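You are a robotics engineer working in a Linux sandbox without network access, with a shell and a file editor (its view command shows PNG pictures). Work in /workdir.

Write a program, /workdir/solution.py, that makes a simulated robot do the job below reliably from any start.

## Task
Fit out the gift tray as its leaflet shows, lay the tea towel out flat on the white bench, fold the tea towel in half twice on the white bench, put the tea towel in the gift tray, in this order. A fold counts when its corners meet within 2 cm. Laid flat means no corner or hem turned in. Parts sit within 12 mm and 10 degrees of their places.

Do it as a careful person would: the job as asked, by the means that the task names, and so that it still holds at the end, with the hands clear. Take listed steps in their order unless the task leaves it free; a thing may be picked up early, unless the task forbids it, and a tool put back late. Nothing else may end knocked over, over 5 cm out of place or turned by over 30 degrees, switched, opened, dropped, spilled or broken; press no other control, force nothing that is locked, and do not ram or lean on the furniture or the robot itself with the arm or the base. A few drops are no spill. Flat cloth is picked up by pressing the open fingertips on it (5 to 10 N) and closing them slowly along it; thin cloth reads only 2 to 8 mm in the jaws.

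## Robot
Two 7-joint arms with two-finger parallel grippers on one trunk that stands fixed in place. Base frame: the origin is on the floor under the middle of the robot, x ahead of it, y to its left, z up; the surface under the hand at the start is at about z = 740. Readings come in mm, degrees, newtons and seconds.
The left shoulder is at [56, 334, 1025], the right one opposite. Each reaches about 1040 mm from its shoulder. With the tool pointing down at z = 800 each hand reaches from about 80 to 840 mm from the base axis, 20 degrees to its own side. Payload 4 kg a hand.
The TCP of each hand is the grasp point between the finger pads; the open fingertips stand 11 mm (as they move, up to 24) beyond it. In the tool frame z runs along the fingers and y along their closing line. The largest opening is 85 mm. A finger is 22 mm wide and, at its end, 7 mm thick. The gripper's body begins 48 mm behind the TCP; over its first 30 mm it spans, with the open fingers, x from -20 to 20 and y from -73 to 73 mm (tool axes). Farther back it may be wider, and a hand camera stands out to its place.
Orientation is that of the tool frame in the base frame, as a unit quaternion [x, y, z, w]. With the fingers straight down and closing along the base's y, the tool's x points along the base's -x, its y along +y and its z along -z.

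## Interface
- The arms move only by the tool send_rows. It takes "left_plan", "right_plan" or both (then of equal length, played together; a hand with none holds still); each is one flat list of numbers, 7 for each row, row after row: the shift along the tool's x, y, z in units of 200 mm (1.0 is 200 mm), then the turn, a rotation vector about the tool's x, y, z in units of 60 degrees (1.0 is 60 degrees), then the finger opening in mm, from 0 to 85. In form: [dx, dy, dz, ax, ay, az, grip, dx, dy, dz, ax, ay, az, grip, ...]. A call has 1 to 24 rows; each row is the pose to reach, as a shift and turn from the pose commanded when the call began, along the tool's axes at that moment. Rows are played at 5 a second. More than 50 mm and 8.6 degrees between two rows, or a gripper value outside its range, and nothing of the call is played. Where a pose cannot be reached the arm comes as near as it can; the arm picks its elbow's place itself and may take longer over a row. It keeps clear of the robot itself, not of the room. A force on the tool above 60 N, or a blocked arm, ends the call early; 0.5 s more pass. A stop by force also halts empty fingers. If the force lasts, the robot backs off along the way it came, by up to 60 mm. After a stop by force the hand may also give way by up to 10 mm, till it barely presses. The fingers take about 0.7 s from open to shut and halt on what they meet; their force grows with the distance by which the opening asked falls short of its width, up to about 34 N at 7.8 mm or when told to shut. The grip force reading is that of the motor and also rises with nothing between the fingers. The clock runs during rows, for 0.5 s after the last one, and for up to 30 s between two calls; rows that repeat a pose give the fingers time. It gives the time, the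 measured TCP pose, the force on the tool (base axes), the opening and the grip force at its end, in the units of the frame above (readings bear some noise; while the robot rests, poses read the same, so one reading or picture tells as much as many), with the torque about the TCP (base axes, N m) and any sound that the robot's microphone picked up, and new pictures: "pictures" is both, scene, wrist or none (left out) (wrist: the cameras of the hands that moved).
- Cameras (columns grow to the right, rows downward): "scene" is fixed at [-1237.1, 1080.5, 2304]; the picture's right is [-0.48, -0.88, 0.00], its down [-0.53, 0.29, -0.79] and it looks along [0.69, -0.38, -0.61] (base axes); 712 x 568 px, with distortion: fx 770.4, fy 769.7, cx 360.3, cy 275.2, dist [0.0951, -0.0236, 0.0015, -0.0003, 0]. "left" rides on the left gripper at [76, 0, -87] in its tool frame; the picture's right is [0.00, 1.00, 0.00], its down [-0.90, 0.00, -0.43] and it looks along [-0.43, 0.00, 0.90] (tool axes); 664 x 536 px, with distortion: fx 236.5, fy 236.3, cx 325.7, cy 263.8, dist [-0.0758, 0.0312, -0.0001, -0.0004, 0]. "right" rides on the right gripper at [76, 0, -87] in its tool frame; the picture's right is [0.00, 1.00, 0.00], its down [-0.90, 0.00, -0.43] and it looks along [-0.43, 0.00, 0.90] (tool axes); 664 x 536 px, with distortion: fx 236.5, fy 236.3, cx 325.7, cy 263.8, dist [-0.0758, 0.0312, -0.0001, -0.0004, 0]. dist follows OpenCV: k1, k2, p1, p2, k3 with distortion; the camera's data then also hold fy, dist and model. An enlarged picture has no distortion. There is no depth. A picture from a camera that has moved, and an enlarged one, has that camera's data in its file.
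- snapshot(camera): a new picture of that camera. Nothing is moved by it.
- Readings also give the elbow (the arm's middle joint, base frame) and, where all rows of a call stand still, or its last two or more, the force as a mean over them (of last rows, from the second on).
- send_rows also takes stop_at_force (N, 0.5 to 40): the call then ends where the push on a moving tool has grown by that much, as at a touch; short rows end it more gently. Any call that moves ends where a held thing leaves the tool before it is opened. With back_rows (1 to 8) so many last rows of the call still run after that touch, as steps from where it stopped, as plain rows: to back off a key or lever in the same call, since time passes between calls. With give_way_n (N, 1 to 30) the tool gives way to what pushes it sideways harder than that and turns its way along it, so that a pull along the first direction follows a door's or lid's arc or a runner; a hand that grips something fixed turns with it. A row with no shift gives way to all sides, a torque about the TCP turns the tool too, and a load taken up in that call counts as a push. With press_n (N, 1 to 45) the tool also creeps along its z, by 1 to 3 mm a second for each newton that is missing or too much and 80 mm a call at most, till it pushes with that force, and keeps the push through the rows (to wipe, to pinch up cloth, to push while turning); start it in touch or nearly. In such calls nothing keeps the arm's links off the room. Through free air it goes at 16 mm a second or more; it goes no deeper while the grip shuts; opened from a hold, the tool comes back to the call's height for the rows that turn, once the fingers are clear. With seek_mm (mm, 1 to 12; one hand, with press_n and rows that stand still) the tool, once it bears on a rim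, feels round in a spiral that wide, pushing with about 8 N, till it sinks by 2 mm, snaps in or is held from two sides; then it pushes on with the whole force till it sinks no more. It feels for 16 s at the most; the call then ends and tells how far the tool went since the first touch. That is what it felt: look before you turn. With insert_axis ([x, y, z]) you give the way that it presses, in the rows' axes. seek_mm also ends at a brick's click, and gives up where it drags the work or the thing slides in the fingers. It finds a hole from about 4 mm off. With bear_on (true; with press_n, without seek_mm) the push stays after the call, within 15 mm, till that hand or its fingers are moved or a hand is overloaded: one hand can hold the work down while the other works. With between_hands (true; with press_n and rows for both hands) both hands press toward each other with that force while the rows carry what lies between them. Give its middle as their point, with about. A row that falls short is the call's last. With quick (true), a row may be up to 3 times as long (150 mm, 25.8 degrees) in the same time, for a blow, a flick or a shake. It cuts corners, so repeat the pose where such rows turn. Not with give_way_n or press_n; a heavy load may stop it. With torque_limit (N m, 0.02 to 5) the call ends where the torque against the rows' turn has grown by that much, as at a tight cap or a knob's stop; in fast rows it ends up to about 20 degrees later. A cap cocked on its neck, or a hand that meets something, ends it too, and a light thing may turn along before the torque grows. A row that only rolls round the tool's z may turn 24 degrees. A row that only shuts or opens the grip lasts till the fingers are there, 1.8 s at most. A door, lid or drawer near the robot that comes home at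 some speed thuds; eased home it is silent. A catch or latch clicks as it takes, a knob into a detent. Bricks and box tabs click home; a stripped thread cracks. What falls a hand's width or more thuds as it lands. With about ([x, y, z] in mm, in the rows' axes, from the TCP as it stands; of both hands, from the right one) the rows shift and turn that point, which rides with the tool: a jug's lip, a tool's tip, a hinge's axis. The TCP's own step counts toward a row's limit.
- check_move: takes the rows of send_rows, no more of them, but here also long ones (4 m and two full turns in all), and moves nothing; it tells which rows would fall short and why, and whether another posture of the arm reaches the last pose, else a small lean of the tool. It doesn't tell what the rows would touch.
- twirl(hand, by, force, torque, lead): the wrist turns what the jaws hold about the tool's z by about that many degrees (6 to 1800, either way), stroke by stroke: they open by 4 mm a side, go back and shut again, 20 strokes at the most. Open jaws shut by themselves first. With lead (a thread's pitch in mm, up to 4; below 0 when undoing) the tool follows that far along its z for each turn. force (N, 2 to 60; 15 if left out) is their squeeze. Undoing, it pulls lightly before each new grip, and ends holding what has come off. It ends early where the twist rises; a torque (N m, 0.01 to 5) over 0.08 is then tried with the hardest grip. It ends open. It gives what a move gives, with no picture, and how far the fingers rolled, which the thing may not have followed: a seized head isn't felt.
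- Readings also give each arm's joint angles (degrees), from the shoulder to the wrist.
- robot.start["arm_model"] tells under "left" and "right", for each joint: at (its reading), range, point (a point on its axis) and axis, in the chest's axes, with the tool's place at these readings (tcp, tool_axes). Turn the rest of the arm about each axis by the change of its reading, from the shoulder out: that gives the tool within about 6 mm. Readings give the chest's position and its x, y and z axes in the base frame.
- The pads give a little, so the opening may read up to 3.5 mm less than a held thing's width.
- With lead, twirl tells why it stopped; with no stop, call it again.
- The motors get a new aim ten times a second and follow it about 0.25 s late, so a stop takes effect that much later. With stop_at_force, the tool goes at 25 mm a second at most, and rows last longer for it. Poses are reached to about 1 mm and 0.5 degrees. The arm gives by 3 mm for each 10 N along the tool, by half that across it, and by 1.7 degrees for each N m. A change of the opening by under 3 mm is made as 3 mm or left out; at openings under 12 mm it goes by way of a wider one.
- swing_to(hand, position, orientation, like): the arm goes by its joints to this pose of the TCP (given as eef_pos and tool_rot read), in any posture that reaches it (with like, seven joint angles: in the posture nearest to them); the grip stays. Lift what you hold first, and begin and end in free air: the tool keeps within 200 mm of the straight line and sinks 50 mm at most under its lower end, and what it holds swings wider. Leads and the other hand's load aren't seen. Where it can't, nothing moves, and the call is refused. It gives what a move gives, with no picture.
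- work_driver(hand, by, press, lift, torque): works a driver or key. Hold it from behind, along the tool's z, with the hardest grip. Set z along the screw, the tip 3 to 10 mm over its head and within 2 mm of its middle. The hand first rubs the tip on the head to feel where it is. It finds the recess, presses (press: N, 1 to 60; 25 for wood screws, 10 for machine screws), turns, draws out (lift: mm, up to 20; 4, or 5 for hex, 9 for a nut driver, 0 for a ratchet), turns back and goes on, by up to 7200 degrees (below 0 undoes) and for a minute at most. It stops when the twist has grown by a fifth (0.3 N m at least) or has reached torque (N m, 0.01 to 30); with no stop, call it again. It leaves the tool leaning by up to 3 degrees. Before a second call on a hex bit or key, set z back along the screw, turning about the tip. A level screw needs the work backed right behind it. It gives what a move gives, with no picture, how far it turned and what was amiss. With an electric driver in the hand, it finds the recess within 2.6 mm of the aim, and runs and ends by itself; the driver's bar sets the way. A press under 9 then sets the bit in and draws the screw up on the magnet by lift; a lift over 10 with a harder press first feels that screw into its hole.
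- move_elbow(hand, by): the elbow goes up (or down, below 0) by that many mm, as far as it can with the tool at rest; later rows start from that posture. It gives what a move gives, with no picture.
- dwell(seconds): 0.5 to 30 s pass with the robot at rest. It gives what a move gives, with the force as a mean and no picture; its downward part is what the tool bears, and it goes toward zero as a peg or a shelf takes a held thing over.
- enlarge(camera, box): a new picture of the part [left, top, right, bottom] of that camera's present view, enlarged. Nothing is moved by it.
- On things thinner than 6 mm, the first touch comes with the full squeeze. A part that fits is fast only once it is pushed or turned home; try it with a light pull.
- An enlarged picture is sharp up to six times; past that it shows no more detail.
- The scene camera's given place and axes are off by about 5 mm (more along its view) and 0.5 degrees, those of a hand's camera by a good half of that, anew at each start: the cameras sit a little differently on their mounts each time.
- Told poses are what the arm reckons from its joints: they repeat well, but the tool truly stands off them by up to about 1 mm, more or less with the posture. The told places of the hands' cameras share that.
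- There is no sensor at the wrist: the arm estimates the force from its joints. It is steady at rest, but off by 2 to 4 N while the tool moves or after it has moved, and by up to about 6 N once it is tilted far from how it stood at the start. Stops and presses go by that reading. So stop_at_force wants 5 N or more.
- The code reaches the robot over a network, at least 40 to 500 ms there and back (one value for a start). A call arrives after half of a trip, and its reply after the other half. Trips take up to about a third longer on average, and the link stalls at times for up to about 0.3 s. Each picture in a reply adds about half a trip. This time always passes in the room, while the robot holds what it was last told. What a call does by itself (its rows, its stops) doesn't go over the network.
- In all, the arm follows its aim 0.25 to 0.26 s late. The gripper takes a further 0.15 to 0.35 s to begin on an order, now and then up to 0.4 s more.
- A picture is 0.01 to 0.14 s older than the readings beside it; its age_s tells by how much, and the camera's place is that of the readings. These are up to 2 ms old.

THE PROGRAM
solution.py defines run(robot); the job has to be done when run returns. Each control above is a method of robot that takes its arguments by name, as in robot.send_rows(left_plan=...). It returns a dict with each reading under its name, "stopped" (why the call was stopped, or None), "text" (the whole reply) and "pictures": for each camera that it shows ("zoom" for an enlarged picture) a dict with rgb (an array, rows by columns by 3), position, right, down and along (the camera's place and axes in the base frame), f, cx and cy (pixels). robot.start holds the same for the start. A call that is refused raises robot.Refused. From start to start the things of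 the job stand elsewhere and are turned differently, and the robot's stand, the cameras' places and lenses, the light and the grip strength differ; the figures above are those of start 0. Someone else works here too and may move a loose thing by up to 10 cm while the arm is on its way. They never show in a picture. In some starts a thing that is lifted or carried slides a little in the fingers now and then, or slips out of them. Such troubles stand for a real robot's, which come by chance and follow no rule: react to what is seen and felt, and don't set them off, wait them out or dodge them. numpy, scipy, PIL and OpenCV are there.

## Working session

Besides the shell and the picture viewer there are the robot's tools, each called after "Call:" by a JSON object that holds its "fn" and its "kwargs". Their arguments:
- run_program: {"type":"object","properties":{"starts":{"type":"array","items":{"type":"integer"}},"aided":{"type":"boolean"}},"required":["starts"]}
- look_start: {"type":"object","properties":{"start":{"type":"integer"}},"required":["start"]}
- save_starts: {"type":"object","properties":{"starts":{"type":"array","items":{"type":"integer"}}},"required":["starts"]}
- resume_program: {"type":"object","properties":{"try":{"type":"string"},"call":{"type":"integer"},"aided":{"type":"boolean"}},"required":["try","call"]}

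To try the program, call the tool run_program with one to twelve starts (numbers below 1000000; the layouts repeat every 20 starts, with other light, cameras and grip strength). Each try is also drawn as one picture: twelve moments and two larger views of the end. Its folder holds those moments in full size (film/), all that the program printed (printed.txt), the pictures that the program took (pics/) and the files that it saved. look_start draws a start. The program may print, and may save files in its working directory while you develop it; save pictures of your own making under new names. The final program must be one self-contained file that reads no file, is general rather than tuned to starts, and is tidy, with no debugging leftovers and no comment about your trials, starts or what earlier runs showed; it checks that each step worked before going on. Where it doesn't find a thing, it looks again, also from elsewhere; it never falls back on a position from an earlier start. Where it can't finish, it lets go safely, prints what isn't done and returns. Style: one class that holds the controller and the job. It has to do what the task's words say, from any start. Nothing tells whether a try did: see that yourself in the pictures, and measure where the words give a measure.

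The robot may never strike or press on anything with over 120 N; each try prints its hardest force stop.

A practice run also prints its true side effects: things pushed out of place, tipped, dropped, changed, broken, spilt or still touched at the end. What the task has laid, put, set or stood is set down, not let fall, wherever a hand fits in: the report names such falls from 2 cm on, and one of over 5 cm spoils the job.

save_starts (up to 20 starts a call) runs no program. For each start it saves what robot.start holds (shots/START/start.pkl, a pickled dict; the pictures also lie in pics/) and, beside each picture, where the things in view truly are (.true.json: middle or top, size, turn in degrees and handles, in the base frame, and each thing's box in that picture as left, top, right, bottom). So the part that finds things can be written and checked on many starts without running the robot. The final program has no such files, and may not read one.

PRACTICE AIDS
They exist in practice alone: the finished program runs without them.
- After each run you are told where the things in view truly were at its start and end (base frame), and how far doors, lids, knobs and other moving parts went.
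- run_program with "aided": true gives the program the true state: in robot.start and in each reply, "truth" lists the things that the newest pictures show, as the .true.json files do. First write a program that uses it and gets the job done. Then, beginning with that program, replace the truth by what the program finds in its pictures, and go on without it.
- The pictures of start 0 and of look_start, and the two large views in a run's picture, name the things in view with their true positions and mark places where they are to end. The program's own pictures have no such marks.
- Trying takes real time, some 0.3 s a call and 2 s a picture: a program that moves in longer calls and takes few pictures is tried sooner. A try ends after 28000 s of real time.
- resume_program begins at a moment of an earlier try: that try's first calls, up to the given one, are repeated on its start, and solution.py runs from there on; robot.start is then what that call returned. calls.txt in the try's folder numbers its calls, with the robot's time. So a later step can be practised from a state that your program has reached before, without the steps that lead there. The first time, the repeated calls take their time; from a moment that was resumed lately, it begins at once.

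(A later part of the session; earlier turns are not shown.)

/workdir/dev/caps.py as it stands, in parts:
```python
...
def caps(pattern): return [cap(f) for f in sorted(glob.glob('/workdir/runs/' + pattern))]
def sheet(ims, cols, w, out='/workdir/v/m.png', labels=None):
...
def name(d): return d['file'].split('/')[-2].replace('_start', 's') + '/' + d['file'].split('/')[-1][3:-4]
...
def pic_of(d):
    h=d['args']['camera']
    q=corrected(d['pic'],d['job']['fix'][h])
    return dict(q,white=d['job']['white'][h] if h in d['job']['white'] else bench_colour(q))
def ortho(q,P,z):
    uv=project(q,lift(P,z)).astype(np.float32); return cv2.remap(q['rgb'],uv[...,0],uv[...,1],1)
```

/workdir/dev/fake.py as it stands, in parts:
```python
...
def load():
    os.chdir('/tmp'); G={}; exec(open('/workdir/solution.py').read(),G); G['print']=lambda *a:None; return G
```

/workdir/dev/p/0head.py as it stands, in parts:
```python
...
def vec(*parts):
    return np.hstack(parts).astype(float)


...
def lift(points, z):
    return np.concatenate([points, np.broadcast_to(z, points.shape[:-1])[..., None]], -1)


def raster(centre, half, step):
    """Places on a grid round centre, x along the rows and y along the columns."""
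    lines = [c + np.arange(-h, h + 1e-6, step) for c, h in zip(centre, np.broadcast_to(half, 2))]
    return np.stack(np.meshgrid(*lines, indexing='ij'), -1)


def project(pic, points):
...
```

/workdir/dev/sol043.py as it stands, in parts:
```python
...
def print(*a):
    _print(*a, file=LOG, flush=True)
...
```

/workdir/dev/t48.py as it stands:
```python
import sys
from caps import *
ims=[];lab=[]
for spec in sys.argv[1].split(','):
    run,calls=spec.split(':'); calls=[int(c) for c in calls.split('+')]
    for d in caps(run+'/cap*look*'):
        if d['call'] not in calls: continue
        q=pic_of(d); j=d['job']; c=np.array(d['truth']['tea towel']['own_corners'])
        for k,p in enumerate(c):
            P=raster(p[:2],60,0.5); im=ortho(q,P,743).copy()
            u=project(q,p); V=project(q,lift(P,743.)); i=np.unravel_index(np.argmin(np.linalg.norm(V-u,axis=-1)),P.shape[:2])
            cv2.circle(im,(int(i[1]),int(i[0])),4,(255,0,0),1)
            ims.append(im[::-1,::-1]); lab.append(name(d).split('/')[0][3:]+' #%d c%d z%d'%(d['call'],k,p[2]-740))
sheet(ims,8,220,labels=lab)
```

```bash
cd /workdir; for d in runs/052_start*; do echo "== $d"; sed -n '/^END/,$p' $d/log.txt | grep -E '^(FLAT|FOLD|WEDGE|STOWED|RETRY|TRUED)' | cut -c1-190; done; python3 -c "
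import pickle,glob
d=pickle.load(open(sorted(glob.glob('/workdir/runs/052_start60/cap*stowed*'))[0],'rb')); print(d['truth']['tea towel'])"
```

```text
== runs/052_start60
FLAT t620 foot [-22.  455.8] 0.98 middle err [[-8,9],[21,-1]]
FOLD1 juts [6,0] true lower-upper [44,-15] [25,2]
TRUED juts [8,2] true lower-upper [45,-12] [23,7]
WEDGE 0.076 False
RETRY true [61,-27] [20,7]
WEDGE 0.034 True
FLAT t1135 foot [-22.  455.8] 0.99 middle err [[-15,-5],[20,-3]]
FOLD1 juts [-1,0] true lower-upper [-2,-6] [0,-1]
TRUED juts [4,4] true lower-upper [-3,5] [-6,3]
WEDGE 0.026 True
FOLD2 t1224 [19, 62, 24, 62, 75, 25] halves [-22,59] [-4,14] sides [0,61] [18,16] size [217,163]
STOWED t1251 [15, 19, 19, 18, 5, 16] halves [-12,-15] [-3,15] sides [4,-16] [13,14] [[110,65,13],[113,50,17],[109,66,8],[97,51,12]] 765.0
== runs/052_start61
FLAT t496 foot [ 21.  344.1] 1.0 middle err [[-20,-1],[16,2]]
FOLD1 juts [-5,-10] true lower-upper [1,-6] [2,0]
TRUED juts [0,-3] true lower-upper [1,-5] [1,0]
TRUED juts [0,-2] true lower-upper [2,-5] [2,0]
TRUED juts [-2,-3] true lower-upper [2,-5] [2,0]
WEDGE 0.004 True
FOLD2 t621 [9, 8, 6, 3, 9, 10] halves [-4,8] [-6,6] sides [4,4] [2,2] size [220,167]
STOWED t653 [136, 107, 28, 9, 131, 112] halves [-93,6] [-122,23] sides [21,-18] [-8,-1] [[109,49,1],[-13,72,58],[-5,73,62],[88,67,8]] 806.0
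== runs/052_start63
FLAT t653 foot [ 15.  369.5] 0.97 middle err [[-20,0],[13,6]]
FOLD1 juts [-11,-9] true lower-upper [-11,-3] [-21,-5]
WEDGE 0.081 False
RETRY true [16,-12] [-34,-7]
WEDGE 0.010 True
FOLD2 t791 [17, 49, 33, 16, 23, 40] halves [-17,5] [-10,46] sides [-3,-27] [4,14] size [218,173]
STOWED t816 [31, 33, 22, 9, 31, 35] halves [-17,19] [0,32] sides [-10,-15] [7,-2] [[125,45,1],[108,64,20],[115,62,26],[115,30,15]] 791.0
FLAT t1223 foot [ 14.  373.4] 0.99 middle err [[-14,5],[17,-1]]
FOLD1 juts [-25,-7] true lower-upper [35,-17] [22,-7]
WEDGE 0.014 True
== runs/052_start64
FLAT t378 foot [  9.  376.9] 1.0 middle err [[-19,4],[19,0]]
FOLD1 juts [-1,0] true lower-upper [-2,-1] [1,-2]
TRUED juts [0,0] true lower-upper [-3,0] [1,-2]
TRUED juts [0,0] true lower-upper [-2,0] [2,-2]
TRUED juts [0,0] true lower-upper [-2,0] [1,-2]
WEDGE 0.014 True
FOLD2 t484 [8, 5, 9, 6, 13, 6] halves [-4,7] [-2,5] sides [0,7] [2,5] size [217,165]
STOWED t509 [22, 2, 29, 5, 27, 7] halves [-3,4] [-1,0] sides [-2,4] [0,0] [[113,60,1],[110,64,23],[110,64,28],[111,64,30]] 776.0
FLAT t1031 foot [ 10. 377.] 0.98 middle err [[-19,3],[15,1]]
FOLD1 juts [-6,0] true lower-upper [6,-2] [7,-11]
TRUED juts [-2,2] true lower-upper [7,-3] [7,-11]
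TRUED juts [-2,1] true lower-upper [7,-3] [6,-11]
TRUED juts [1,2] true lower-upper [7,-2] [7,-10]
WEDGE 0.005 True
FOLD2 t1139 [13, 12, 20, 27, 18, 23] halves [1,12] [-7,-12] sides [-9,7] [-17,-17] size [217,165]
STOWED t1165 [2, 17, 27, 24, 24, 29] halves [16,-7] [2,-2] sides [7,-19] [-7,-14] [[100,31,20],[102,29,20],[109,43,1],[93,50,1]] 770.0
== runs/052_start66
FLAT t1057 foot [-27.  441.3] 0.97 middle err [[-15,3],[17,3]]
FOLD1 juts [3,-5] true lower-upper [-10,-1] [-2,-2]
TRUED juts [2,-4] true lower-upper [-10,-1] [-2,-2]
TRUED juts [3,-5] true lower-upper [-10,-1] [-2,-2]
TRUED juts [3,-4] true lower-upper [-10,-1] [-2,-2]
WEDGE 0.031 True
FOLD2 t1173 [157, 92, 65, 9, 148, 101] halves [-89,-25] [-157,4] sides [9,-1] [-59,28] size [249,193]
STOWED t1207 [198, 184, 20, 7, 191, 191] halves [-167,71] [-178,71] sides [7,-2] [-4,-2] [[-52,108,63],[126,37,10],[119,39,10],[-48,110,43]] 808.0
FLAT t1514 foot [-28.  443.2] 0.99 middle err [[-18,4],[16,2]]
FOLD1 juts [-3,-2] true lower-upper [-7,3] [-4,1]
WEDGE -0.003 True
== runs/052_start68
FLAT t899 foot [ -5.  365.5] 0.99 middle err [[-18,0],[15,3]]
FOLD1 juts [-1,-8] true lower-upper [13,-4] [6,-3]
TRUED juts [0,-4] true lower-upper [13,-4] [6,-3]
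TRUED juts [-1,-3] true lower-upper [13,-3] [6,-3]
TRUED juts [0,-5] true lower-upper [13,-3] [5,-3]
WEDGE 0.001 True
FOLD2 t1020 [14, 25, 34, 15, 9, 38] halves [-4,25] [-14,1] sides [-2,34] [-12,10] size [220,158]
STOWED t1049 [33, 20, 11, 12, 25, 25] halves [1,19] [-21,26] sides [10,-4] [-12,3] [[126,32,5],[105,58,6],[117,55,9],[116,36,1]] 769.0
== runs/052_start69
FLAT t746 foot [ 14.  345.4] 0.98 middle err [[-17,-3],[19,0]]
FLAT t780 foot [ 14.  345.4] 0.99 middle err [[-17,0],[19,0]]
FOLD1 juts [-11,-1] true lower-upper [6,-4] [5,-2]
TRUED juts [-7,0] true lower-upper [7,-4] [4,-1]
TRUED juts [-6,0] true lower-upper [6,-4] [5,-1]
TRUED juts [-6,0] true lower-upper [6,-4] [5,-1]
WEDGE 0.009 True
FOLD2 t923 [20, 13, 1, 11, 13, 20] halves [-7,19] [-8,9] sides [2,11] [1,1] size [222,168]
STOWED t949 [21, 3, 5, 25, 7, 26] halves [-1,10] [-3,1] sides [5,9] [3,0] [[105,67,30],[106,57,11],[111,66,34],[108,67,35]] 789.0
FLAT t1218 foot [ 14.  345.4] 1.0 middle err [[-18,-1],[15,1]]
FLAT t1346 foot [ 14.  345.4] 0.99 middle err [[-19,0],[15,-1]]
FOLD1 juts [-2,-12] true lower-upper [3,-5] [7,-25]
WEDGE 0.003 True
FOLD2 t1444 [14, 13, 19, 14, 17, 21] halves [-5,13] [-9,4] sides [-9,6] [-13,-3] size [220,165]
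== runs/052_start71
FLAT t651 foot [ -4.  427.6] 0.99 middle err [[-14,-6],[20,0]]
FOLD1 juts [-3,-4] true lower-upper [-17,-14] [-4,-6]
TRUED juts [-3,0] true lower-upper [-17,-14] [-3,-5]
TRUED juts [-3,0] true lower-upper [-17,-14] [-4,-5]
TRUED juts [-3,0] true lower-upper [-17,-14] [-4,-5]
WEDGE 0.019 True
FOLD2 t758 [17, 13, 8, 13, 14, 18] halves [-17,-2] [-10,9] sides [0,0] [7,11] size [222,168]
STOWED t782 [35, 17, 27, 34, 22, 35] halves [-14,-32] [-10,9] sides [19,-18] [23,23] [[97,64,26],[83,32,19],[106,55,8],[116,46,19]] 794.0
FLAT t1116 foot [ -5.  429.5] 0.99 middle err [[-18,-3],[18,1]]
FOLD1 juts [1,11] true lower-upper [17,-8] [15,13]
WEDGE 0.021 True
FOLD2 t1186 [16, 21, 20, 21, 12, 8] halves [-7,20] [8,-14] sides [-15,13] [0,-21] size [218,165]
STOWED t1212 [16, 51, 44, 25, 9, 29] halves [-5,50] [2,-15] sides [-3,44] [4,-21] [[104,58,7],[106,43,1],[102,64,14],[107,14,1]] 767.0
FLAT t1503 foot [ -5.  429.5] 1.0 middle err [[-18,-2],[19,0]]
FOLD1 juts [-1,-7] true lower-upper [-8,-1] [-4,-3]
TRUED juts [-4,-7] true lower-upper [-8,-1] [-4,-3]
TRUED juts [-4,-7] true lower-upper [-8,-1] [-4,-3]
TRUED juts [-2,-2] true lower-upper [-8,-1] [-5,-2]
WEDGE 0.025 True
FOLD2 t1608 [112, 94, 9, 42, 89, 115] halves [-107,-36] [-94,11] sides [5,-8] [18,39] size [254,202]
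STOWED t1633 [190, 181, 4, 14, 178, 194] halves [-164,88] [-152,89] sides [2,-4] [14,-3] [[118,35,1],[-46,123,43],[-32,120,47],[120,31,2]] 803.0
== runs/052_start72
FLAT t813 foot [ 14.  357.4] 0.98 middle err [[-18,2],[18,-1]]
FOLD1 juts [-1,-3] true lower-upper [-5,0] [-2,-3]
TRUED juts [0,0] true lower-upper [-6,0] [-2,-3]
TRUED juts [1,1] true lower-upper [-6,0] [-2,-3]
TRUED juts [0,1] true lower-upper [-6,1] [-2,-3]
WEDGE 0.051 False
RETRY true [-5,2] [-2,-2]
WEDGE 0.035 True
FOLD2 t952 [5, 28, 41, 7, 12, 35] halves [-3,5] [17,-23] sides [-26,32] [-6,4] size [228,165]
STOWED t978 [2, 40, 55, 19, 17, 56] halves [2,-1] [27,-18] sides [-32,35] [-7,18] [[117,34,1],[119,33,2],[112,51,4],[85,69,29]] 776.0
== runs/052_start76
FLAT t680 foot [ -4.  357.6] 0.98 middle err [[-19,0],[14,-5]]
FOLD1 juts [1,-2] true lower-upper [3,6] [12,-16]
TRUED juts [1,-2] true lower-upper [3,6] [12,-16]
TRUED juts [1,-2] true lower-upper [3,6] [12,-16]
TRUED juts [2,-1] true lower-upper [3,6] [12,-16]
WEDGE 0.039 True
FOLD2 t823 [16, 12, 5, 16, 13, 16] halves [1,16] [-6,5] sides [2,11] [-5,0] size [219,164]
== runs/052_start77
FLAT t549 foot [ 25.  360.5] 0.99 middle err [[-18,-1],[19,3]]
FOLD1 juts [-9,-6] true lower-upper [4,-3] [16,-38]
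TRUED juts [-9,-6] true lower-upper [4,-3] [16,-38]
TRUED juts [-3,-5] true lower-upper [4,-3] [16,-35]
TRUED juts [-2,-5] true lower-upper [4,-3] [17,-35]
WEDGE 0.013 True
FOLD2 t666 [6, 10, 11, 4, 5, 14] halves [-1,10] [2,4] sides [-5,10] [-2,4] size [219,164]
STOWED t692 [8, 18, 27, 11, 13, 28] halves [-1,9] [7,3] sides [-11,6] [-3,0] [[88,62,25],[95,65,28],[98,65,17],[99,56,1]] 774.0
FLAT t1123 foot [ 25.  360.5] 0.98 middle err [[-17,2],[19,1]]
FOLD1 juts [-5,1] true lower-upper [-11,2] [-9,-1]
TRUED juts [0,2] true lower-upper [-12,5] [-10,-1]
TRUED juts [0,2] true lower-upper [-12,5] [-10,-1]
TRUED juts [1,3] true lower-upper [-11,4] [-10,-1]
WEDGE 0.072 False
RETRY true [-12,5] [-10,-1]
WEDGE 0.071 False
FLAT t1597 foot [ 23.  364.3] 0.99 middle err [[-18,2],[18,-1]]
== runs/052_start79
FLAT t496 foot [ -2.  401.8] 1.0 middle err [[-17,0],[21,1]]
FLAT t1121 foot [ -1.  399.9] 0.98 middle err [[-17,-2],[18,-1]]
{'name': 'tea towel', 'centre': [431.0, -99.0, 749.0], 'corners': [[324.0, -174.0, 750.0], [531.0, -182.0, 745.0], [538.0, -29.0, 757.0], [319.0, -23.0, 747.0]], 'top_z': 765.0, 'own_corners': [[538.0, -29.0, 757.0], [541.0, -44.0, 761.0], [537.0, -28.0, 752.0], [525.0, -43.0, 756.0]], 'lies_open': 0.25}
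```

```bash
cd /workdir/dev; for f in f3 f4 f5 f6 f7; do echo "=== $f"; cut -c1-220 $f.py | head -60; done | head -220
```

```text
=== f3
trace('survey', 'take', 'divider_seated', 'fit_in_box', 'pinch', 'trail', 'stretch')
class T(Dbg):
    def look(self, tag, hand='left', x=240, y=235, z=1140):
        self.view(self.spot(x, y)[:2], z, 180, (140, 0, 520, 290), hand); c = self.corners()
        return c, vec(self.true('tea towel')['centre'])
    def towel(self):
        self.edge, self.side = self.tray[0] - 195, self.tray[1] + 135
        c, m = self.look('heap')
        self.pinch({'left': (m[:2] + (-75, 0), 180)}, 60)
        for k in range(4):
            self.trail(); hand = self.tip('left')
            if k == 0:
                self.go('left', self.shifted('left', -22 * UP)); self.release('left'); c, m = self.look('trail')
            else: c, m = self.look('trail', 'right', 190, 60, 1060)
            i = np.argmin(c[:, 1]); length = np.linalg.norm(c[i, :2] - hand[:2]); print('length', int(length), 'tip', i)
            if k and length > 475: break
            if k: self.park('right'); self.go('left', self.shifted('left', -22 * UP)); self.release('left')
            self.pinch({'left': (c[i, :2] + 18 * unit((hand - c[i])[:2]), 270)}, 30)
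        self.pinch({'right': (c[i, :2] + 18 * unit((hand - c[i])[:2]), -90)}, 30)
        yaws = {'left': 90, 'right': -90}; d = length - 25
        x, y, _ = self.over('right')
        self.hold({'right': [(x, y + 10, 60), (40, 30, 300)], 'left': [(150, 560, 90), (0, 20 + d, 300)]}, yaws, rest=2)
        d = self.stretch(d - 10, 520); print(self.pulls); self.scene('diag'); self.corners()
        u = heading(98) * d
        way = [(30, 25, 270), (50, 25, 235), (100, 25, 200), (290, 25, 40), (310, 25, 25)]
        self.hold({'right': way, 'left': [(x + u[0], y + u[1], h) for x, y, h in way]}, yaws, step=30)
        a = self.tip('left'); self.release('left'); c, m = self.look('flaps', y=300)
        near = c[np.argsort(c[:, 0])[:2]]; near = near[np.argsort(near[:, 1])]
        self.pinch({'left': (near[1, :2] + 18 * heading(0), 180)}, 30)
        x, y, _ = self.over('left')
        self.move({'left': [reaching('left', self.spot(x + 30, y, 120), 180), reaching('left', self.spot(250, 420, 330), 135)],
                   'right': [reaching('right', self.spot(280, 40, 120), -90), reaching('right', self.spot(250, 50, 330), -135)]}, rest=2)
        d = self.stretch(370, 430); print(self.pulls); self.scene('hem'); self.corners()
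        way = [(330, 330), (320, 295), (250, 260), (10, 50), (-35, 25)]
        self.hold({h: [(x, 232 + SIDE[h] * d / 2, z) for x, z in way] for h in HANDS}, {'left': 135, 'right': -135}, step=25)
        self.release(*HANDS, opening=40); self.park('right'); c, m = self.look('laid')
def run(robot):
    j = T(robot)
    try:
        j.survey(); print('   true tray', j.true('gift tray')['centre'], j.fix)
        j.fit_in_divider()
        for c in BOXES: j.fit_in_box(c)
    except Stuck as e: print('STUCK', e)
    tr = j.true('gift tray')
    print('END t', j.robot.t, tr['yaw'], *[(SHORT[n], (np.array(j.true(n)['centre']) - tr['centre']).astype(int).tolist(), j.true(n)['tilt']) for n in list(SHORT)[:4]])
    j.towel()
=== f4
T0, LIMIT = time.time(), 2700
trace('survey', 'take', 'divider_seated', 'fit_in_box', 'take_top_hem')
def pairs(c): return [int(np.linalg.norm(c[i] - c[j])) for i, j in ((0, 1), (3, 2), (0, 3), (1, 2), (0, 2), (1, 3))]
def ints(a): return str(np.array(a).astype(int).tolist()).replace(' ', '')
class T(Dbg):
    variant = 0
    def note(self, e): print('#%d !! %s' % (self.robot.calls, e))
    def tc(self): return np.array(self.true('tea towel')['own_corners']) - self.spot(0, 0)
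    def look(self, hand='left', leaflet=False):
        foot = self.foot; cloth, stripes = super().look(hand, leaflet); m, s, a, g = oblong(cloth); t = self.true('tea towel'); c = self.tc()
        if np.abs(foot - self.foot).max() > 6: print('    foot', self.foot * (100, 1))
        if hand == 'right': print('#%d t%d lookR' % (self.robot.calls, self.robot.t), int(np.linalg.norm(cloth - self.tip('left')[:2], axis=1).max()))
        else: print('#%d t%d look' % (self.robot.calls, self.robot.t), ints(s), 'a%.0f' % a, ['%d/%d' % (extent(p), flaw(cloth, p)) for p in stripes[:2] if extent(p) > 100],
              '|', t['lies_open'], ints(c), ints(pairs(c)) if t['lies_open'] < 0.8 else '')
        return cloth, stripes
    def pinch(self, poses):
        c = self.tc()[:, :2]; say = []
        for h, q in poses.items():
            if not q: say += [h[0], 'None']; continue
            p = (q[0] + TIP * q[1][:, 2] - self.spot(0, 0))[:2]; d = np.linalg.norm(c - p, axis=1)
            say += [h[0], ints(p), 'y%d l%d c%d:%d' % ((bearing(q[1][:, 1]) - 90) % 360, np.degrees(np.arccos(min(1, -q[1][2, 2]))), d.argmin(), d.min())]
        try: return super().pinch(poses)
        finally: print('#%d   pinch' % self.robot.calls, *say, 'w', [self.width(h) for h in poses])
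    def stretch(self, b):
        a = self.apart(); r = super().stretch(b); print('      stretch %d -> %d' % (a, r), *(() if b > 450 else ('LAY x%d' % self.over('left')[0],))); return r
    def towel(self):
        self.measure_bench(); print('bench', self.edge, self.side, self.board, 'variant', self.variant)
        for _ in range(4):
            hems = self.spread(); print('FLAT')
            try:
                cloth = self.fold_once(hems); print('FOLD1')
                cloth = self.fold_again(cloth); print('FOLD2')
                self.stow(cloth); self.park('right'); self.view_tray(); print('STOWED', pairs(self.tc()), ints(self.tc() + self.spot(0, 0) - vec(self.tray, 744)))
                return
            except Stuck as e:
                self.note(e); self.put_down()
def run(robot):
    j = T(robot)
    j.variant = int(robot.start['left_joint angles'][0] * 10 + robot.start['right_joint angles'][1] * 10) % 2
    try:
        j.survey()
        j.fit_in_divider()
        for c in BOXES: j.fit_in_box(c)
    except Stuck as e: print('STUCK', e)
    tr = j.true('gift tray')
    print('END t', j.robot.t, tr['yaw'], *[(SHORT[n], ints(np.array(j.true(n)['centre']) - tr['centre']), j.true(n)['tilt']) for n in list(SHORT)[:4]])
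    try: j.towel()
    except Stuck as e: print('STUCK', e)
    except SystemExit: pass
=== f5
class T(Dbg):
    def trial(self, mode, g, d, rows=3, press=7, other=18):
        self.robot.enlarge(camera='scene', box=[280, 240, 400, 340]); c = np.array(self.true('tea towel')['own_corners'])
        n = c[[3, 2], :2]; v = unit(n[0] - n[1]); u = vec(v[1], -v[0]); a, b = (other, d) if mode == 'along' else (d, other)
        spots = {h: (n[k] - SIDE[h] * a * v + b * u, 180 + bearing(u) - (90 * SIDE[h] if mode == 'along' else 0)) for k, h in enumerate(HANDS)}
        ways = {}
        for hand, (place, yaw) in spots.items():
            at, axes = self.touching(hand, place, yaw, 2)
            ways[hand] = [(at + 25 * UP, axes, g), (at - 6 * axes[:, 2], axes)]
        self.move(ways)
        self.play({hand: [self.shifted(hand, 0, g * s) for s in vec(1, 1, 1, np.linspace(1, 0, rows + 1), 0)] for hand in spots}, press_n=press)
        print(mode, 'g', g, 'd', d, 'rows', rows, 'press', press, 'w', [self.width(h) for h in HANDS], 'z %.1f %.1f' % (self.tip('left')[2], self.tip('right')[2]), 'F', [self.reply[h + '_wrist_force'][2] for h in HANDS],
        self.play({hand: [self.shifted(hand, 0, (g + 6) * s) for s in (0.25, 0.5, 0.75, 1, 1, 1)] for hand in spots}, press_n=6)
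        self.move({h: [self.shifted(h, 25 * UP)] for h in HANDS})
def run(robot):
    j = T(robot); j.edge, j.side, j.foot, j.board = 183, 155, vec(0, 370), 474
    j.move({'left': [pose(j.spot(40, 420, 90), 180)], 'right': [pose(j.spot(40, 60, 90), 180)]})
    for t in (('across', 46, 33), ('across', 46, 39), ('across', 46, 46), ('across', 56, 39), ('across', 38, 27), ('across', 38, 39), ('across', 46, 26), ('across', 46, 20), ('across', 30, 22, 8), ('across', 30, 30, 8),
              ('along', 46, 33), ('along', 46, 39), ('along', 46, 46), ('along', 56, 39), ('along', 38, 27), ('along', 46, 26), ('along', 46, 18), ('along', 30, 20, 8), ('along', 30, 20, 3, 10)):
        j.trial(*t)
=== f6
T0, LIMIT = time.time(), 2600
import random
def pairs(c): return [int(np.linalg.norm(c[i] - c[j])) for i, j in ((0, 1), (3, 2), (0, 3), (1, 2), (0, 2), (1, 3))]
def ints(a): return str(np.array(a).astype(int).tolist()).replace(' ', '')
OTHER = {'left': 'right', 'right': 'left'}
def level(hand, at, back=0.0, lean=-80, way=66):
    axes = downward(180 - SIDE[hand] * way, lean)
    return vec(at) - back * vec(heading(-SIDE[hand] * way), 0), axes
class T(Dbg):
    shut = looks = 0
    def note(self, e): print('#%d !! %s' % (self.robot.calls, e))
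    def tc(self): return np.array(self.true('tea towel')['own_corners']) - self.spot(0, 0)
    def holding(self, hand): return self.grip[hand] < 6 and self.width(hand) > 0.8
    def park(self, hand):
        if not self.holding(hand): super().park(hand)
    def look(self, hand='left', leaflet=False):
        cloth, stripes = super().look(hand, leaflet); m, s, a, g = oblong(cloth); t = self.true('tea towel'); c = self.tc()
        print('#%d t%d look' % (self.robot.calls, self.robot.t), ints(s), 'a%.0f' % a, ['%d/%d' % (extent(p), flaw(cloth, p)) for p in stripes[:2] if extent(p) > 100], '|', t['lies_open'], ints(c), ints(pairs(c)))
        return cloth, stripes
    def pinch(self, poses):
        if not all(poses.values()): raise Stuck("out of reach")
        if self.move({hand: [(at + 75 * UP, axes, opening), (at - 6 * axes[:, 2], axes)] for hand, (at, axes, opening) in poses.items()}):
            self.play({hand: [self.shifted(hand, 0, max(self.shut, poses[hand][2] * share)) for share in (1, 1, 1, 1, 0.75, 0.5, 0.25, 0, 0)] for hand in poses}, press_n=7)
        self.yaw.update({hand: bearing(self.axes[hand][:, 1]) - 90 for hand in poses})
        print('#%d   pinch' % self.robot.calls, *['%s %s y%d w%.1f f%.0f' % (h[0], ints(self.over(h)[:2]), self.yaw[h] % 360, self.width(h), self.reply[h + '_grasp_force']) for h in poses])
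        return all(map(self.holding, poses))
    def peek(self, tag, centre, size=330):
        pic = self.robot.start['pictures']['scene']; uv = project(pic, vec(centre)); r = size * pic['f'] / np.linalg.norm(centre - pic['position']); h, w = pic['rgb'].shape[:2]
        u, v = np.clip(uv[0], r, w - r), np.clip(uv[1], r, h - r)
        self.robot.tag = tag; old = self.true('tea towel')
        self.robot.enlarge(camera='scene', box=[int(max(0, u - r)), int(max(0, v - r)), int(min(w, u + r)), int(min(h, v + r))])
        if self.true('tea towel') is old: self.robot.tag = 'x'; self.robot.snapshot(camera='right')
        return self.tc()
    def wait(self, s): self.read(self.robot.dwell(seconds=s))
    def shake(self, hands, kind):
        seq = {'x2': [(30, 0, 0), (-30, 0, 0)] * 4, 'x1': [(40, 0, 0)] * 2 + [(-40, 0, 0)] * 2 + [(40, 0, 0)] * 2 + [(-40, 0, 0)] * 2, 'z': ([(0, 0, 25)] * 2 + [(0, 0, -55)] * 2) * 3}[kind] + [(0, 0, 0)] * 3
        self.play({h: [self.shifted(h, vec(s)) for s in seq] for h in hands}, quick=True); self.wait(1.5)
    def joints(self, h): return h[0] + ints(self.reply[h + '_joint angles'])
    def grab(self, hand, kind):
        holder = OTHER[hand]; place = vec(min(530, self.edge + self.depth(20) - 5), 0)
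        top = reaching(holder, vec(place, 1350), 180 - SIDE[holder] * 90)
        ok = self.move({holder: [top]}) and self.move({hand: [(*level(hand, vec(place, 1000), 150, -60, 75), 85)]}, rest=3)
        if not self.holding(holder): raise Stuck('lost')
        self.robot.tag = 'hang'; self.robot.snapshot(camera=hand); c0 = self.tc() + self.spot(0, 0) - self.tip(holder)
        self.shake([holder], kind)
        self.robot.snapshot(camera=hand); c = self.tc() + self.spot(0, 0) - self.tip(holder)
        print('#%d t%d hang' % (self.robot.calls, self.robot.t), ok, self.joints(holder), ints(c0[:, 2]), kind, ints(c))
        self.peek('hangs', self.tip(holder) - 250 * UP)
        low = c[np.argmin(c[:, 2])] + self.tip(holder) + 22 * UP
        if low[2] < 850: low[2] = 850
        self.go(hand, (*level(hand, low, 90), 85), rest=2)
        self.robot.tag = 'near'; self.robot.snapshot(camera=hand)
        c = self.tc() + self.spot(0, 0); low = c[np.argmin(c[:, 2])] + 22 * UP; low[2] = max(low[2], 840)
        self.go(hand, level(hand, low, 0), step=25, rest=1)
        self.robot.tag = 'in'; self.robot.snapshot(camera=hand)
        self.play({hand: [self.shifted(hand, 0, 0)] * 5})
        print('#%d   grab' % self.robot.calls, self.joints(hand), 'w%.1f' % self.width(hand), 'len %d' % np.linalg.norm(self.at['left'] - self.at['right']))
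        if not self.holding(hand): raise Stuck('missed')
        return np.linalg.norm(self.at['left'] - self.at['right'])
    def abreast(self, x, y, z, span):
=== f7
T0, LIMIT = time.time(), 2700
def pairs(c): return [int(np.linalg.norm(c[i] - c[j])) for i, j in ((0, 1), (3, 2), (0, 3), (1, 2), (0, 2), (1, 3))]
def ints(a): return str(np.array(a).astype(int).tolist()).replace(' ', '')
class T(Dbg):
    fails = 0
    def note(self, e):
        print('#%d !! %s' % (self.robot.calls, e)); self.fails += 1
        if self.fails > 3: raise SystemExit
    def tc(self): return np.array(self.true('tea towel')['own_corners']) - self.spot(0, 0)
    def joints(self, h): return h[0] + ints(self.reply[h + '_joint angles'])
    def look(self, hand='left', leaflet=False):
        cloth, stripes = super().look(hand, leaflet); m, s, a, g = oblong(cloth); t = self.true('tea towel'); c = self.tc()
        print('#%d t%d look%s' % (self.robot.calls, self.robot.t, hand[0]), ints(s), 'a%.0f' % a, ['%d/%d' % (extent(p), flaw(cloth, p)) for p in stripes[:2] if extent(p) > 100], '|', t['lies_open'], ints(c), ints(pairs(
        return cloth, stripes
    def pinch(self, poses):
        r = super().pinch(poses)
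        print('#%d   pinch' % self.robot.calls, *['%s %s y%d l%d w%.1f' % (h[0], ints(self.over(h)[:2]), self.yaw[h] % 360, np.degrees(np.arccos(min(1, -self.axes[h][2, 2]))), self.width(h)) for h in poses])
        return r
    def swing(self, hand, at, axes, like=None):
        r = super().swing(hand, at, axes, like)
        if not r or like is not None and np.abs(np.subtract(like, self.reply[hand + '_joint angles'])).max() > 35: print('      swing', r, self.joints(hand))
        return r
    def lowest_point(self, holder):
        try: p = super().lowest_point(holder)
        except Stuck as e:
            if not self.holding(holder): raise
            p = None
        c = self.tc() + self.spot(0, 0); low = c[np.argmin(c[:, 2])]
        print('#%d t%d  low' % (self.robot.calls, self.robot.t), holder[0], 'z%d' % self.tip(holder)[2], 'err', None if p is None else ints(p - low), ints(c - self.tip(holder)))
        return low if p is None or np.linalg.norm(p - low) > 60 else p
    def take_lowest(self, holder, height):
        r = super().take_lowest(holder, height)
        print('#%d   grab L%d' % (self.robot.calls, r), 'w%.1f' % self.width(OTHER[holder]), self.joints('left'), self.joints('right')); return r
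    def stripe_at(self, hand):
        r = super().stripe_at(hand); print('      stripe', hand[0], int(r), self.joints(hand)); return r
    def stretch(self, b):
        a = self.apart(); r = super().stretch(b); print('      stretch %d -> %d' % (a, r)); return r
    def lay_by_hem(self, way, keeper=None):
        print('      LAY', way, keeper); super().lay_by_hem(way, keeper)
    def towel(self):
```

```bash
cd /workdir; for s in 71 77 66; do echo "== $s"; sed -n '/^END/,$p' runs/052_start$s/log.txt | grep -E 'look|LAY|STROKE|FLAT|grab' | cut -c1-150 | head -42; done
```

```text
== 71
#99 t192 lookl [249,225] a0 []  m4 | 0.3 [[261,335,1],[154,234,1],[403,192,1],[350,365,3]] [147,180,93,252,201,235]
#119   grab L463 w1.6
#134   grab L461 w1.6
#146   grab L486 w1.6
#159 t336 lookr [263,494] a0 ['427/3']  m7 | 0.56 [[236,381,2],[7,43,1],[285,196,1],[63,550,65]] [408,422,249,317,191,514]
      LAY -1
#174 t376 lookl [240,416] a0 ['424/4', '393/35'] n[82,68] m9 | 0.76 [[223,469,1],[229,34,1],[40,56,2],[27,442,3]] [435,386,197,190,451,455]
      LAY 1
#190 t417 lookl [310,449] a-1 ['430/13', '430/2'] n[-1,4] m15 | 1.0 [[344,459,2],[321,41,1],[27,31,4],[29,463,1]] [418,432,315,294,532,513]
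      STROKE smooth l[324,446]+[0,3] r[317,39]+[4,-3]
#197 t433 lookl [310,449] a-0 ['429/12', '427/1'] n[-1,1] m15 | 1.0 [[344,460,2],[325,42,1],[27,31,4],[29,463,1]] [418,432,315,298,533,514]
      STROKE smooth l[324,446]+[0,3] r[321,41]+[1,-3]
#204 t448 lookl [311,450] a-0 ['433/13', '429/1'] n[-1,1] m15 | 1.0 [[344,462,2],[325,41,1],[27,31,4],[29,463,1]] [421,432,315,298,535,515]
      LAY -1
#219 t490 lookl [303,420] a0 ['430/7', '402/26'] n[-2,34] m14 | 0.94 [[306,467,2],[284,37,1],[7,42,3],[-6,454,1]] [430,412,312,277,519,507]
      LAY 1
#239 t543 lookl [310,448] a1 ['412/16', '424/4'] n[4,10] m15 | 0.98 [[336,457,3],[330,50,1],[39,30,4],[26,461,1]] [407,431,310,291,520,511]
      STROKE smooth l[318,440]+[4,12] r[324,51]+[10,-12]
#246 t559 lookl [312,449] a1 ['432/10', '424/4'] n[2,4] m15 | 1.0 [[339,468,2],[336,45,1],[38,30,4],[26,460,1]] [423,430,313,298,531,518]
      STROKE smooth l[320,453]+[2,2] r[330,45]+[4,-2]
#253 t574 lookl [312,450] a1 ['432/11', '424/4'] n[1,2] m15 | 1.0 [[341,468,2],[337,45,1],[38,30,4],[26,460,1]] [423,430,315,299,532,518]
      LAY -1
#268 t609 lookl [306,420] a0 ['426/9', '381/47'] n[-13,26] m14 | 0.94 [[310,470,2],[286,47,1],[-1,51,1],[3,434,2]] [423,383,309,287,521,479]
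      LAY 1
#284 t651 lookl [310,447] a-2 ['431/10', '423/5'] n[1,8] m15 | 0.99 [[346,454,4],[315,33,1],[18,33,2],[31,463,1]] [422,430,315,297,533,515]
FLAT t651 foot [ -4.  427.6] 0.99 middle err [[-14,-6],[20,0]]
#295 t684 lookl [315,218] a0 ['211/217', '214/214']  m8 | 0.52 [[331,313,2],[314,299,8],[12,309,1],[16,315,1]] [22,7,315,302,319,298]
      STROKE true_up l[173,148]+[0,-11]
#301 t696 lookl [315,218] a0 ['213/215', '213/215']  m8 | 0.52 [[331,304,2],[314,290,7],[15,301,1],[18,306,1]] [22,5,313,299,316,296]
      STROKE true_up l[173,138]+[0,-11]
#307 t708 lookl [314,218] a0 ['211/217', '214/214']  m8 | 0.51 [[330,299,1],[313,285,7],[14,295,1],[18,300,1]] [22,6,312,299,316,295]
      STROKE true_up l[172,133]+[0,-11]
#313 t721 lookl [314,218] a0 ['211/217', '214/214']  m8 | 0.51 [[330,299,1],[313,285,7],[14,295,1],[18,300,1]] [22,6,312,299,316,295]
#328 t758 lookl [222,168] a0 ['214/214']  m4 | 0.26 [[308,286,1],[291,284,3],[298,295,6],[308,286,9]] [17,13,8,13,14,18]
#354 t814 lookl [174,145] a9 []  m2 | 0.15 [[163,175,3],[163,177,1],[206,237,1],[219,195,13]] [2,45,60,73,75,60]
#377   grab L305 w1.6
#389   grab L470 w1.6
#402 t917 lookr [247,489] a-4 ['405/23']  m9 | 0.53 [[274,372,10],[26,53,1],[210,228,1],[54,560,57]] [404,371,293,253,157,510]
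      LAY -1
#424 t979 lookl [237,441] a0 ['427/1', '357/71'] n[79,76] m10 | 0.79 [[47,448,3],[38,63,2],[233,27,1],[245,457,3]] [385,430,198,198,460,445]
      LAY 1
#440 t1020 lookl [310,430] a-1 ['402/26', '427/3'] n[7,2] m15 | 0.98 [[33,468,1],[24,39,6],[338,31,1],[338,438,2]] [429,407,306,314,532,507]
== 77
#133 t276 lookl [204,253] a37 []  m4 | 0.27 [[185,255,1],[118,124,1],[337,150,2],[239,310,5]] [147,187,77,220,184,221]
#150   grab L399 w3.3
#168   grab L385 w2.0
#180   grab L482 w1.5
#192 t422 lookr [213,473] a-5 ['240/188', '142/286']  m8 | 0.46 [[266,371,3],[71,54,1],[130,158,1],[60,551,59]] [372,403,279,119,252,500]
      LAY -1
#216 t482 lookl [243,441] a0 ['435/1', '380/48'] n[74,68] m10 | 0.78 [[40,431,16],[44,46,20],[230,17,3],[250,454,1]] [385,437,211,189,455,457]
      LAY 1
#233 t532 lookl [308,447] a0 ['432/1', '430/7'] n[2,12] m15 | 0.99 [[29,456,1],[36,27,1],[339,30,4],[338,464,1]] [429,434,309,303,526,531]
      STROKE smooth l[48,449]+[-3,2] r[56,42]+[-11,-3]
#240 t549 lookl [308,448] a0 ['432/1', '429/4'] n[2,8] m15 | 0.99 [[27,460,1],[33,27,1],[339,30,4],[338,464,1]] [433,434,311,306,531,532]
FLAT t549 foot [ 25.  360.5] 0.99 middle err [[-18,-1],[19,3]]
#251 t583 lookl [315,216] a-0 ['216/212', '207/221']  m8 | 0.51 [[19,299,1],[35,261,1],[331,311,2],[327,314,3]] [41,5,308,300,312,296]
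      STROKE true_up l[171,149]+[0,-14]
#257 t596 lookl [315,216] a0 ['216/212', '207/221']  m8 | 0.51 [[19,299,1],[35,261,1],[331,311,2],[327,314,3]] [41,5,308,300,312,296]
      STROKE true_up l[171,149]+[0,-14]
#264 t611 lookl [314,216] a1 ['214/214', '207/221']  m8 | 0.5 [[21,294,1],[37,259,1],[329,308,3],[325,311,3]] [38,5,304,296,308,292]
      STROKE true_up l[172,144]+[0,-11]
#270 t624 lookl [314,216] a1 ['213/215', '207/221']  m8 | 0.51 [[21,293,1],[38,258,1],[329,306,3],[325,309,3]] [38,5,304,294,308,291]
#285 t666 lookl [219,164] a1 ['216/212']  m3 | 0.26 [[302,294,5],[304,298,1],[306,294,1],[307,284,1]] [6,10,11,4,5,14]
#311 t726 lookl [131,199] a16 []  m2 | 0.16 [[224,183,1],[213,171,1],[217,169,1],[202,202,1]] [16,36,29,4,15,32]
#331   grab L334 w1.5
#346   grab L449 w2.0
#361   grab L459 w1.5
#377 t888 lookr [214,497] a-2 ['125/303', '421/7']  m6 | 0.51 [[55,560,47],[220,189,1],[46,36,1],[235,405,10]] [408,414,240,231,526,216]
      LAY -1
#398 t951 lookl [256,435] a0 ['432/12', '360/68'] n[46,38] m10 | 0.83 [[243,478,16],[243,64,1],[37,45,3],[39,428,6]] [414,383,210,206,479,417]
      LAY 1
#414 t995 lookl [310,428] a0 ['420/12', '427/3'] n[11,-1] m15 | 0.98 [[333,468,11],[319,60,1],[27,33,5],[29,469,1]] [408,436,304,293,531,501]
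      STROKE smooth l[319,456]+[11,9] r[319,60]+[-1,-8]
#421 t1011 lookl [310,442] a-0 ['427/13', '426/3'] n[-1,2] m15 | 0.98 [[346,476,6],[321,62,1],[27,39,5],[31,472,1]] [414,433,315,294,541,502]
      STROKE smooth l[327,465]+[0,4] r[320,61]+[2,-4]
#428 t1028 lookl [310,439] a-0 ['427/13', '426/3'] n[-1,2] m15 | 0.98 [[345,477,5],[321,62,1],[27,39,5],[31,472,1]] [415,433,314,294,541,502]
      LAY -1
#442 t1065 lookl [306,422] a0 ['428/13', '373/55'] n[-17,28] m15 | 0.92 [[312,473,7],[271,58,1],[-1,51,3],[31,402,5]] [417,352,289,272,525,419]
      LAY 1
#458 t1105 lookl [309,427] a0 ['420/8', '421/7'] n[7,2] m15 | 0.98 [[337,470,8],[336,48,1],[26,42,5],[32,471,1]] [422,429,305,310,529,520]
      STROKE smooth l[319,459]+[7,8] r[320,63]+[2,-8]
#465 t1123 lookl [308,438] a-0 ['426/2', '420/8'] n[1,2] m15 | 0.98 [[344,476,5],[336,48,1],[26,44,4],[31,471,1]] [428,427,313,310,536,521]
FLAT t1123 foot [ 25.  360.5] 0.98 middle err [[-17,2],[19,1]]
#476 t1158 lookl [322,219] a0 ['216/212', '213/215']  m8 | 0.5 [[332,311,11],[321,313,6],[8,311,1],[17,312,3]] [12,9,315,313,324,304]
      STROKE true_up l[169,146]+[0,-11]
== 66
#97 t214 lookl [179,213] a0 []  m3 | 0.24 [[278,331,1],[183,224,1],[398,184,17],[335,352,1]] [143,180,60,219,190,198]
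#123   grab L328 w1.5
#135   grab L477 w2.0
#147 t338 lookr [247,477] a-6 ['397/31']  m7 | 0.56 [[287,217,1],[60,547,40],[281,341,1],[24,41,1]] [402,395,316,304,124,508]
      LAY -1
#162 t379 lookl [278,430] a-3 ['371/57', '373/55'] n[12,77] m13 | 0.83 [[43,39,3],[10,430,29],[305,431,1],[199,23,1]] [393,421,156,296,471,449]
#182   grab L454 w1.5
#194   grab L475 w1.5
#207 t502 lookr [230,480] a-5 ['392/36']  m7 | 0.54 [[243,194,1],[62,548,65],[256,347,1],[4,44,1]] [402,394,282,286,153,511]
      LAY -1
#223 t545 lookl [265,424] a-5 ['410/18', '367/61'] n[24,101] m10 | 0.75 [[62,56,9],[53,433,31],[287,420,1],[212,41,30]] [377,387,152,236,428,423]
      LAY 1
#240 t587 lookl [308,442] a-1 ['390/38', '423/5'] n[2,2] m15 | 0.94 [[34,25,10],[33,451,1],[342,435,1],[317,53,28]] [426,383,284,309,512,489]
      LAY -1
#254 t626 lookl [285,441] a0 ['413/15', '376/52'] n[32,11] m11 | 0.86 [[-3,41,6],[-4,448,0],[271,475,1],[292,67,25]] [407,409,296,276,513,483]
      LAY 1
#270 t670 lookl [307,442] a-2 ['410/18', '424/4'] n[-1,16] m15 | 0.96 [[29,23,8],[35,454,1],[346,441,1],[318,30,11]] [431,412,289,311,524,509]
      STROKE smooth l[321,432]+[0,13] r[311,45]+[8,-16]
#277 t686 lookl [310,442] a-1 ['420/8', '424/4'] n[-1,12] m15 | 0.99 [[29,22,9],[38,452,1],[350,442,1],[323,17,9]] [430,425,294,312,528,520]
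      STROKE smooth l[325,434]+[0,8] r[317,36]+[10,-10]
#284 t701 lookl [310,437] a-1 ['422/10', '424/4'] n[-1,11] m15 | 0.98 [[37,17,9],[42,446,1],[354,439,1],[331,13,8]] [429,426,294,312,527,520]
      LAY -1
#298 t737 lookl [310,429] a0 ['423/15', '390/38'] n[-5,7] m15 | 0.94 [[7,53,7],[17,460,1],[279,472,1],[310,51,14]] [407,422,303,262,499,503]
      LAY 1
#314 t780 lookl [311,447] a-1 ['428/16', '424/4'] n[-1,5] m15 | 0.98 [[18,31,5],[31,460,1],[325,445,1],[325,24,1]] [429,421,307,294,515,525]
      STROKE smooth l[319,443]+[0,4] r[311,38]+[5,-5]
#321 t795 lookl [312,446] a-1 ['424/16', '426/4'] n[1,2] m15 | 0.98 [[20,30,6],[32,460,1],[321,437,1],[329,21,1]] [430,416,309,289,506,530]
      STROKE smooth l[319,437]+[1,5] r[314,36]+[2,-6]
#328 t811 lookl [311,447] a-2 ['429/13', '429/5'] n[2,4] m15 | 0.99 [[20,30,6],[37,461,1],[324,446,1],[330,19,1]] [431,427,310,287,515,530]
#348   grab L454 w1.5
#363   grab L421 w2.0
#378   grab L468 w1.5
#392 t970 lookr [225,467] a-3 ['353/75', '120/308']  m6 | 0.43 [[258,202,1],[48,556,37],[185,390,1],[89,60,1]] [413,343,220,218,201,498]
      LAY -1
#409 t1014 lookl [224,434] a0 ['421/9', '403/25'] n[121,91] m10 | 0.68 [[43,50,4],[30,449,3],[174,480,1],[222,66,1]] [399,416,179,147,449,428]
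      LAY 1
#425 t1057 lookl [309,430] a-4 ['420/10', '429/1'] n[-1,10] m15 | 0.97 [[20,42,6],[45,471,7],[356,448,1],[318,31,1]] [429,418,298,311,527,517]
FLAT t1057 foot [-27.  441.3] 0.97 middle err [[-15,3],[17,3]]
#437 t1091 lookl [314,219] a0 ['213/215', '213/215']  m7 | 0.51 [[17,311,1],[19,313,9],[332,309,7],[322,308,10]] [8,10,305,313,315,303]
      STROKE true_up l[173,147]+[0,-11]
#443 t1105 lookl [314,218] a0 ['211/217', '213/215']  m7 | 0.51 [[17,311,1],[19,313,9],[332,309,7],[322,308,10]] [8,10,305,313,315,303]
      STROKE true_up l[173,147]+[0,-11]
```

```bash
cd /workdir/dev; python3 t48.py 052_start71:190+284,052_start77:233+414+465,052_start66:314+425,052_start64:0 && echo ok
```

```text
ok
```

View /workdir/v/m.png

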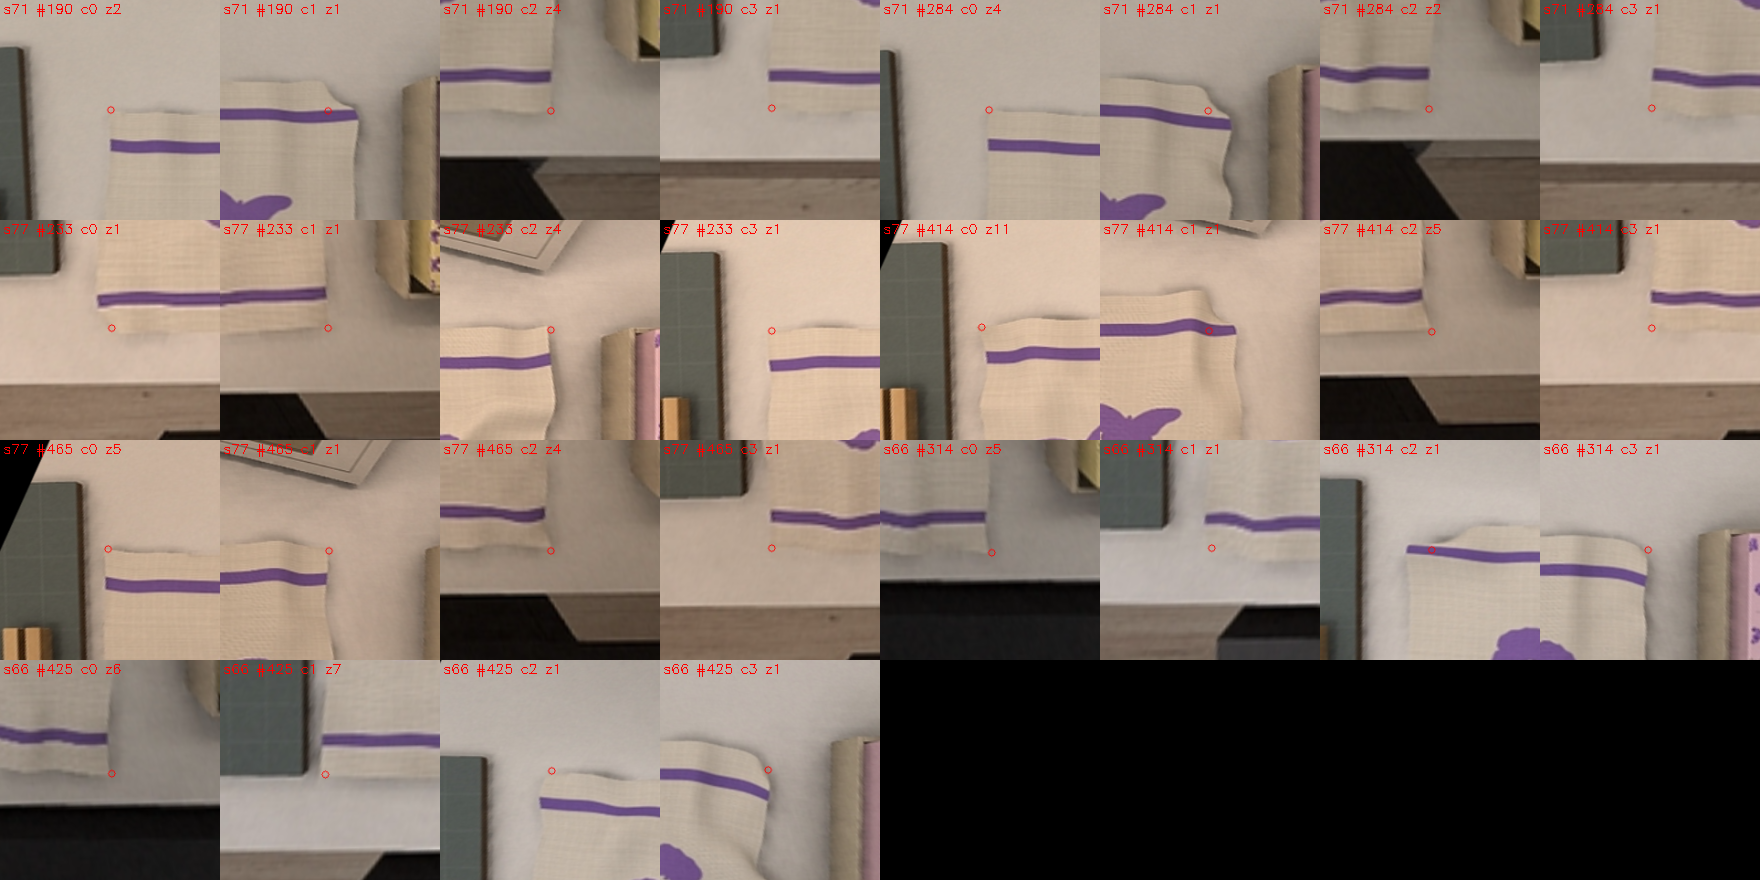

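```bash
cd /workdir/dev; python3 - <<'E'
from caps import *
D=caps('052_start*/cap*stowed*'); ims=[];lab=[]
for d in D:
    q=pic_of(d); j=d['job']; P=raster(j['tray']+(0,-15),(150,135),0.7); im=ortho(q,P,755).copy()
    V=project(q,lift(P,755.))
    for p in d['truth']['tea towel']['own_corners']:
        i=np.unravel_index(np.argmin(np.linalg.norm(V-project(q,vec(p)),axis=-1)),P.shape[:2]); cv2.circle(im,(int(i[1]),int(i[0])),4,(255,0,0),1)
    ims.append(im[::-1,::-1]); lab.append(name(d)[3:])
sheet(ims,5,360,labels=lab)
E
```

```text
(no output)
```

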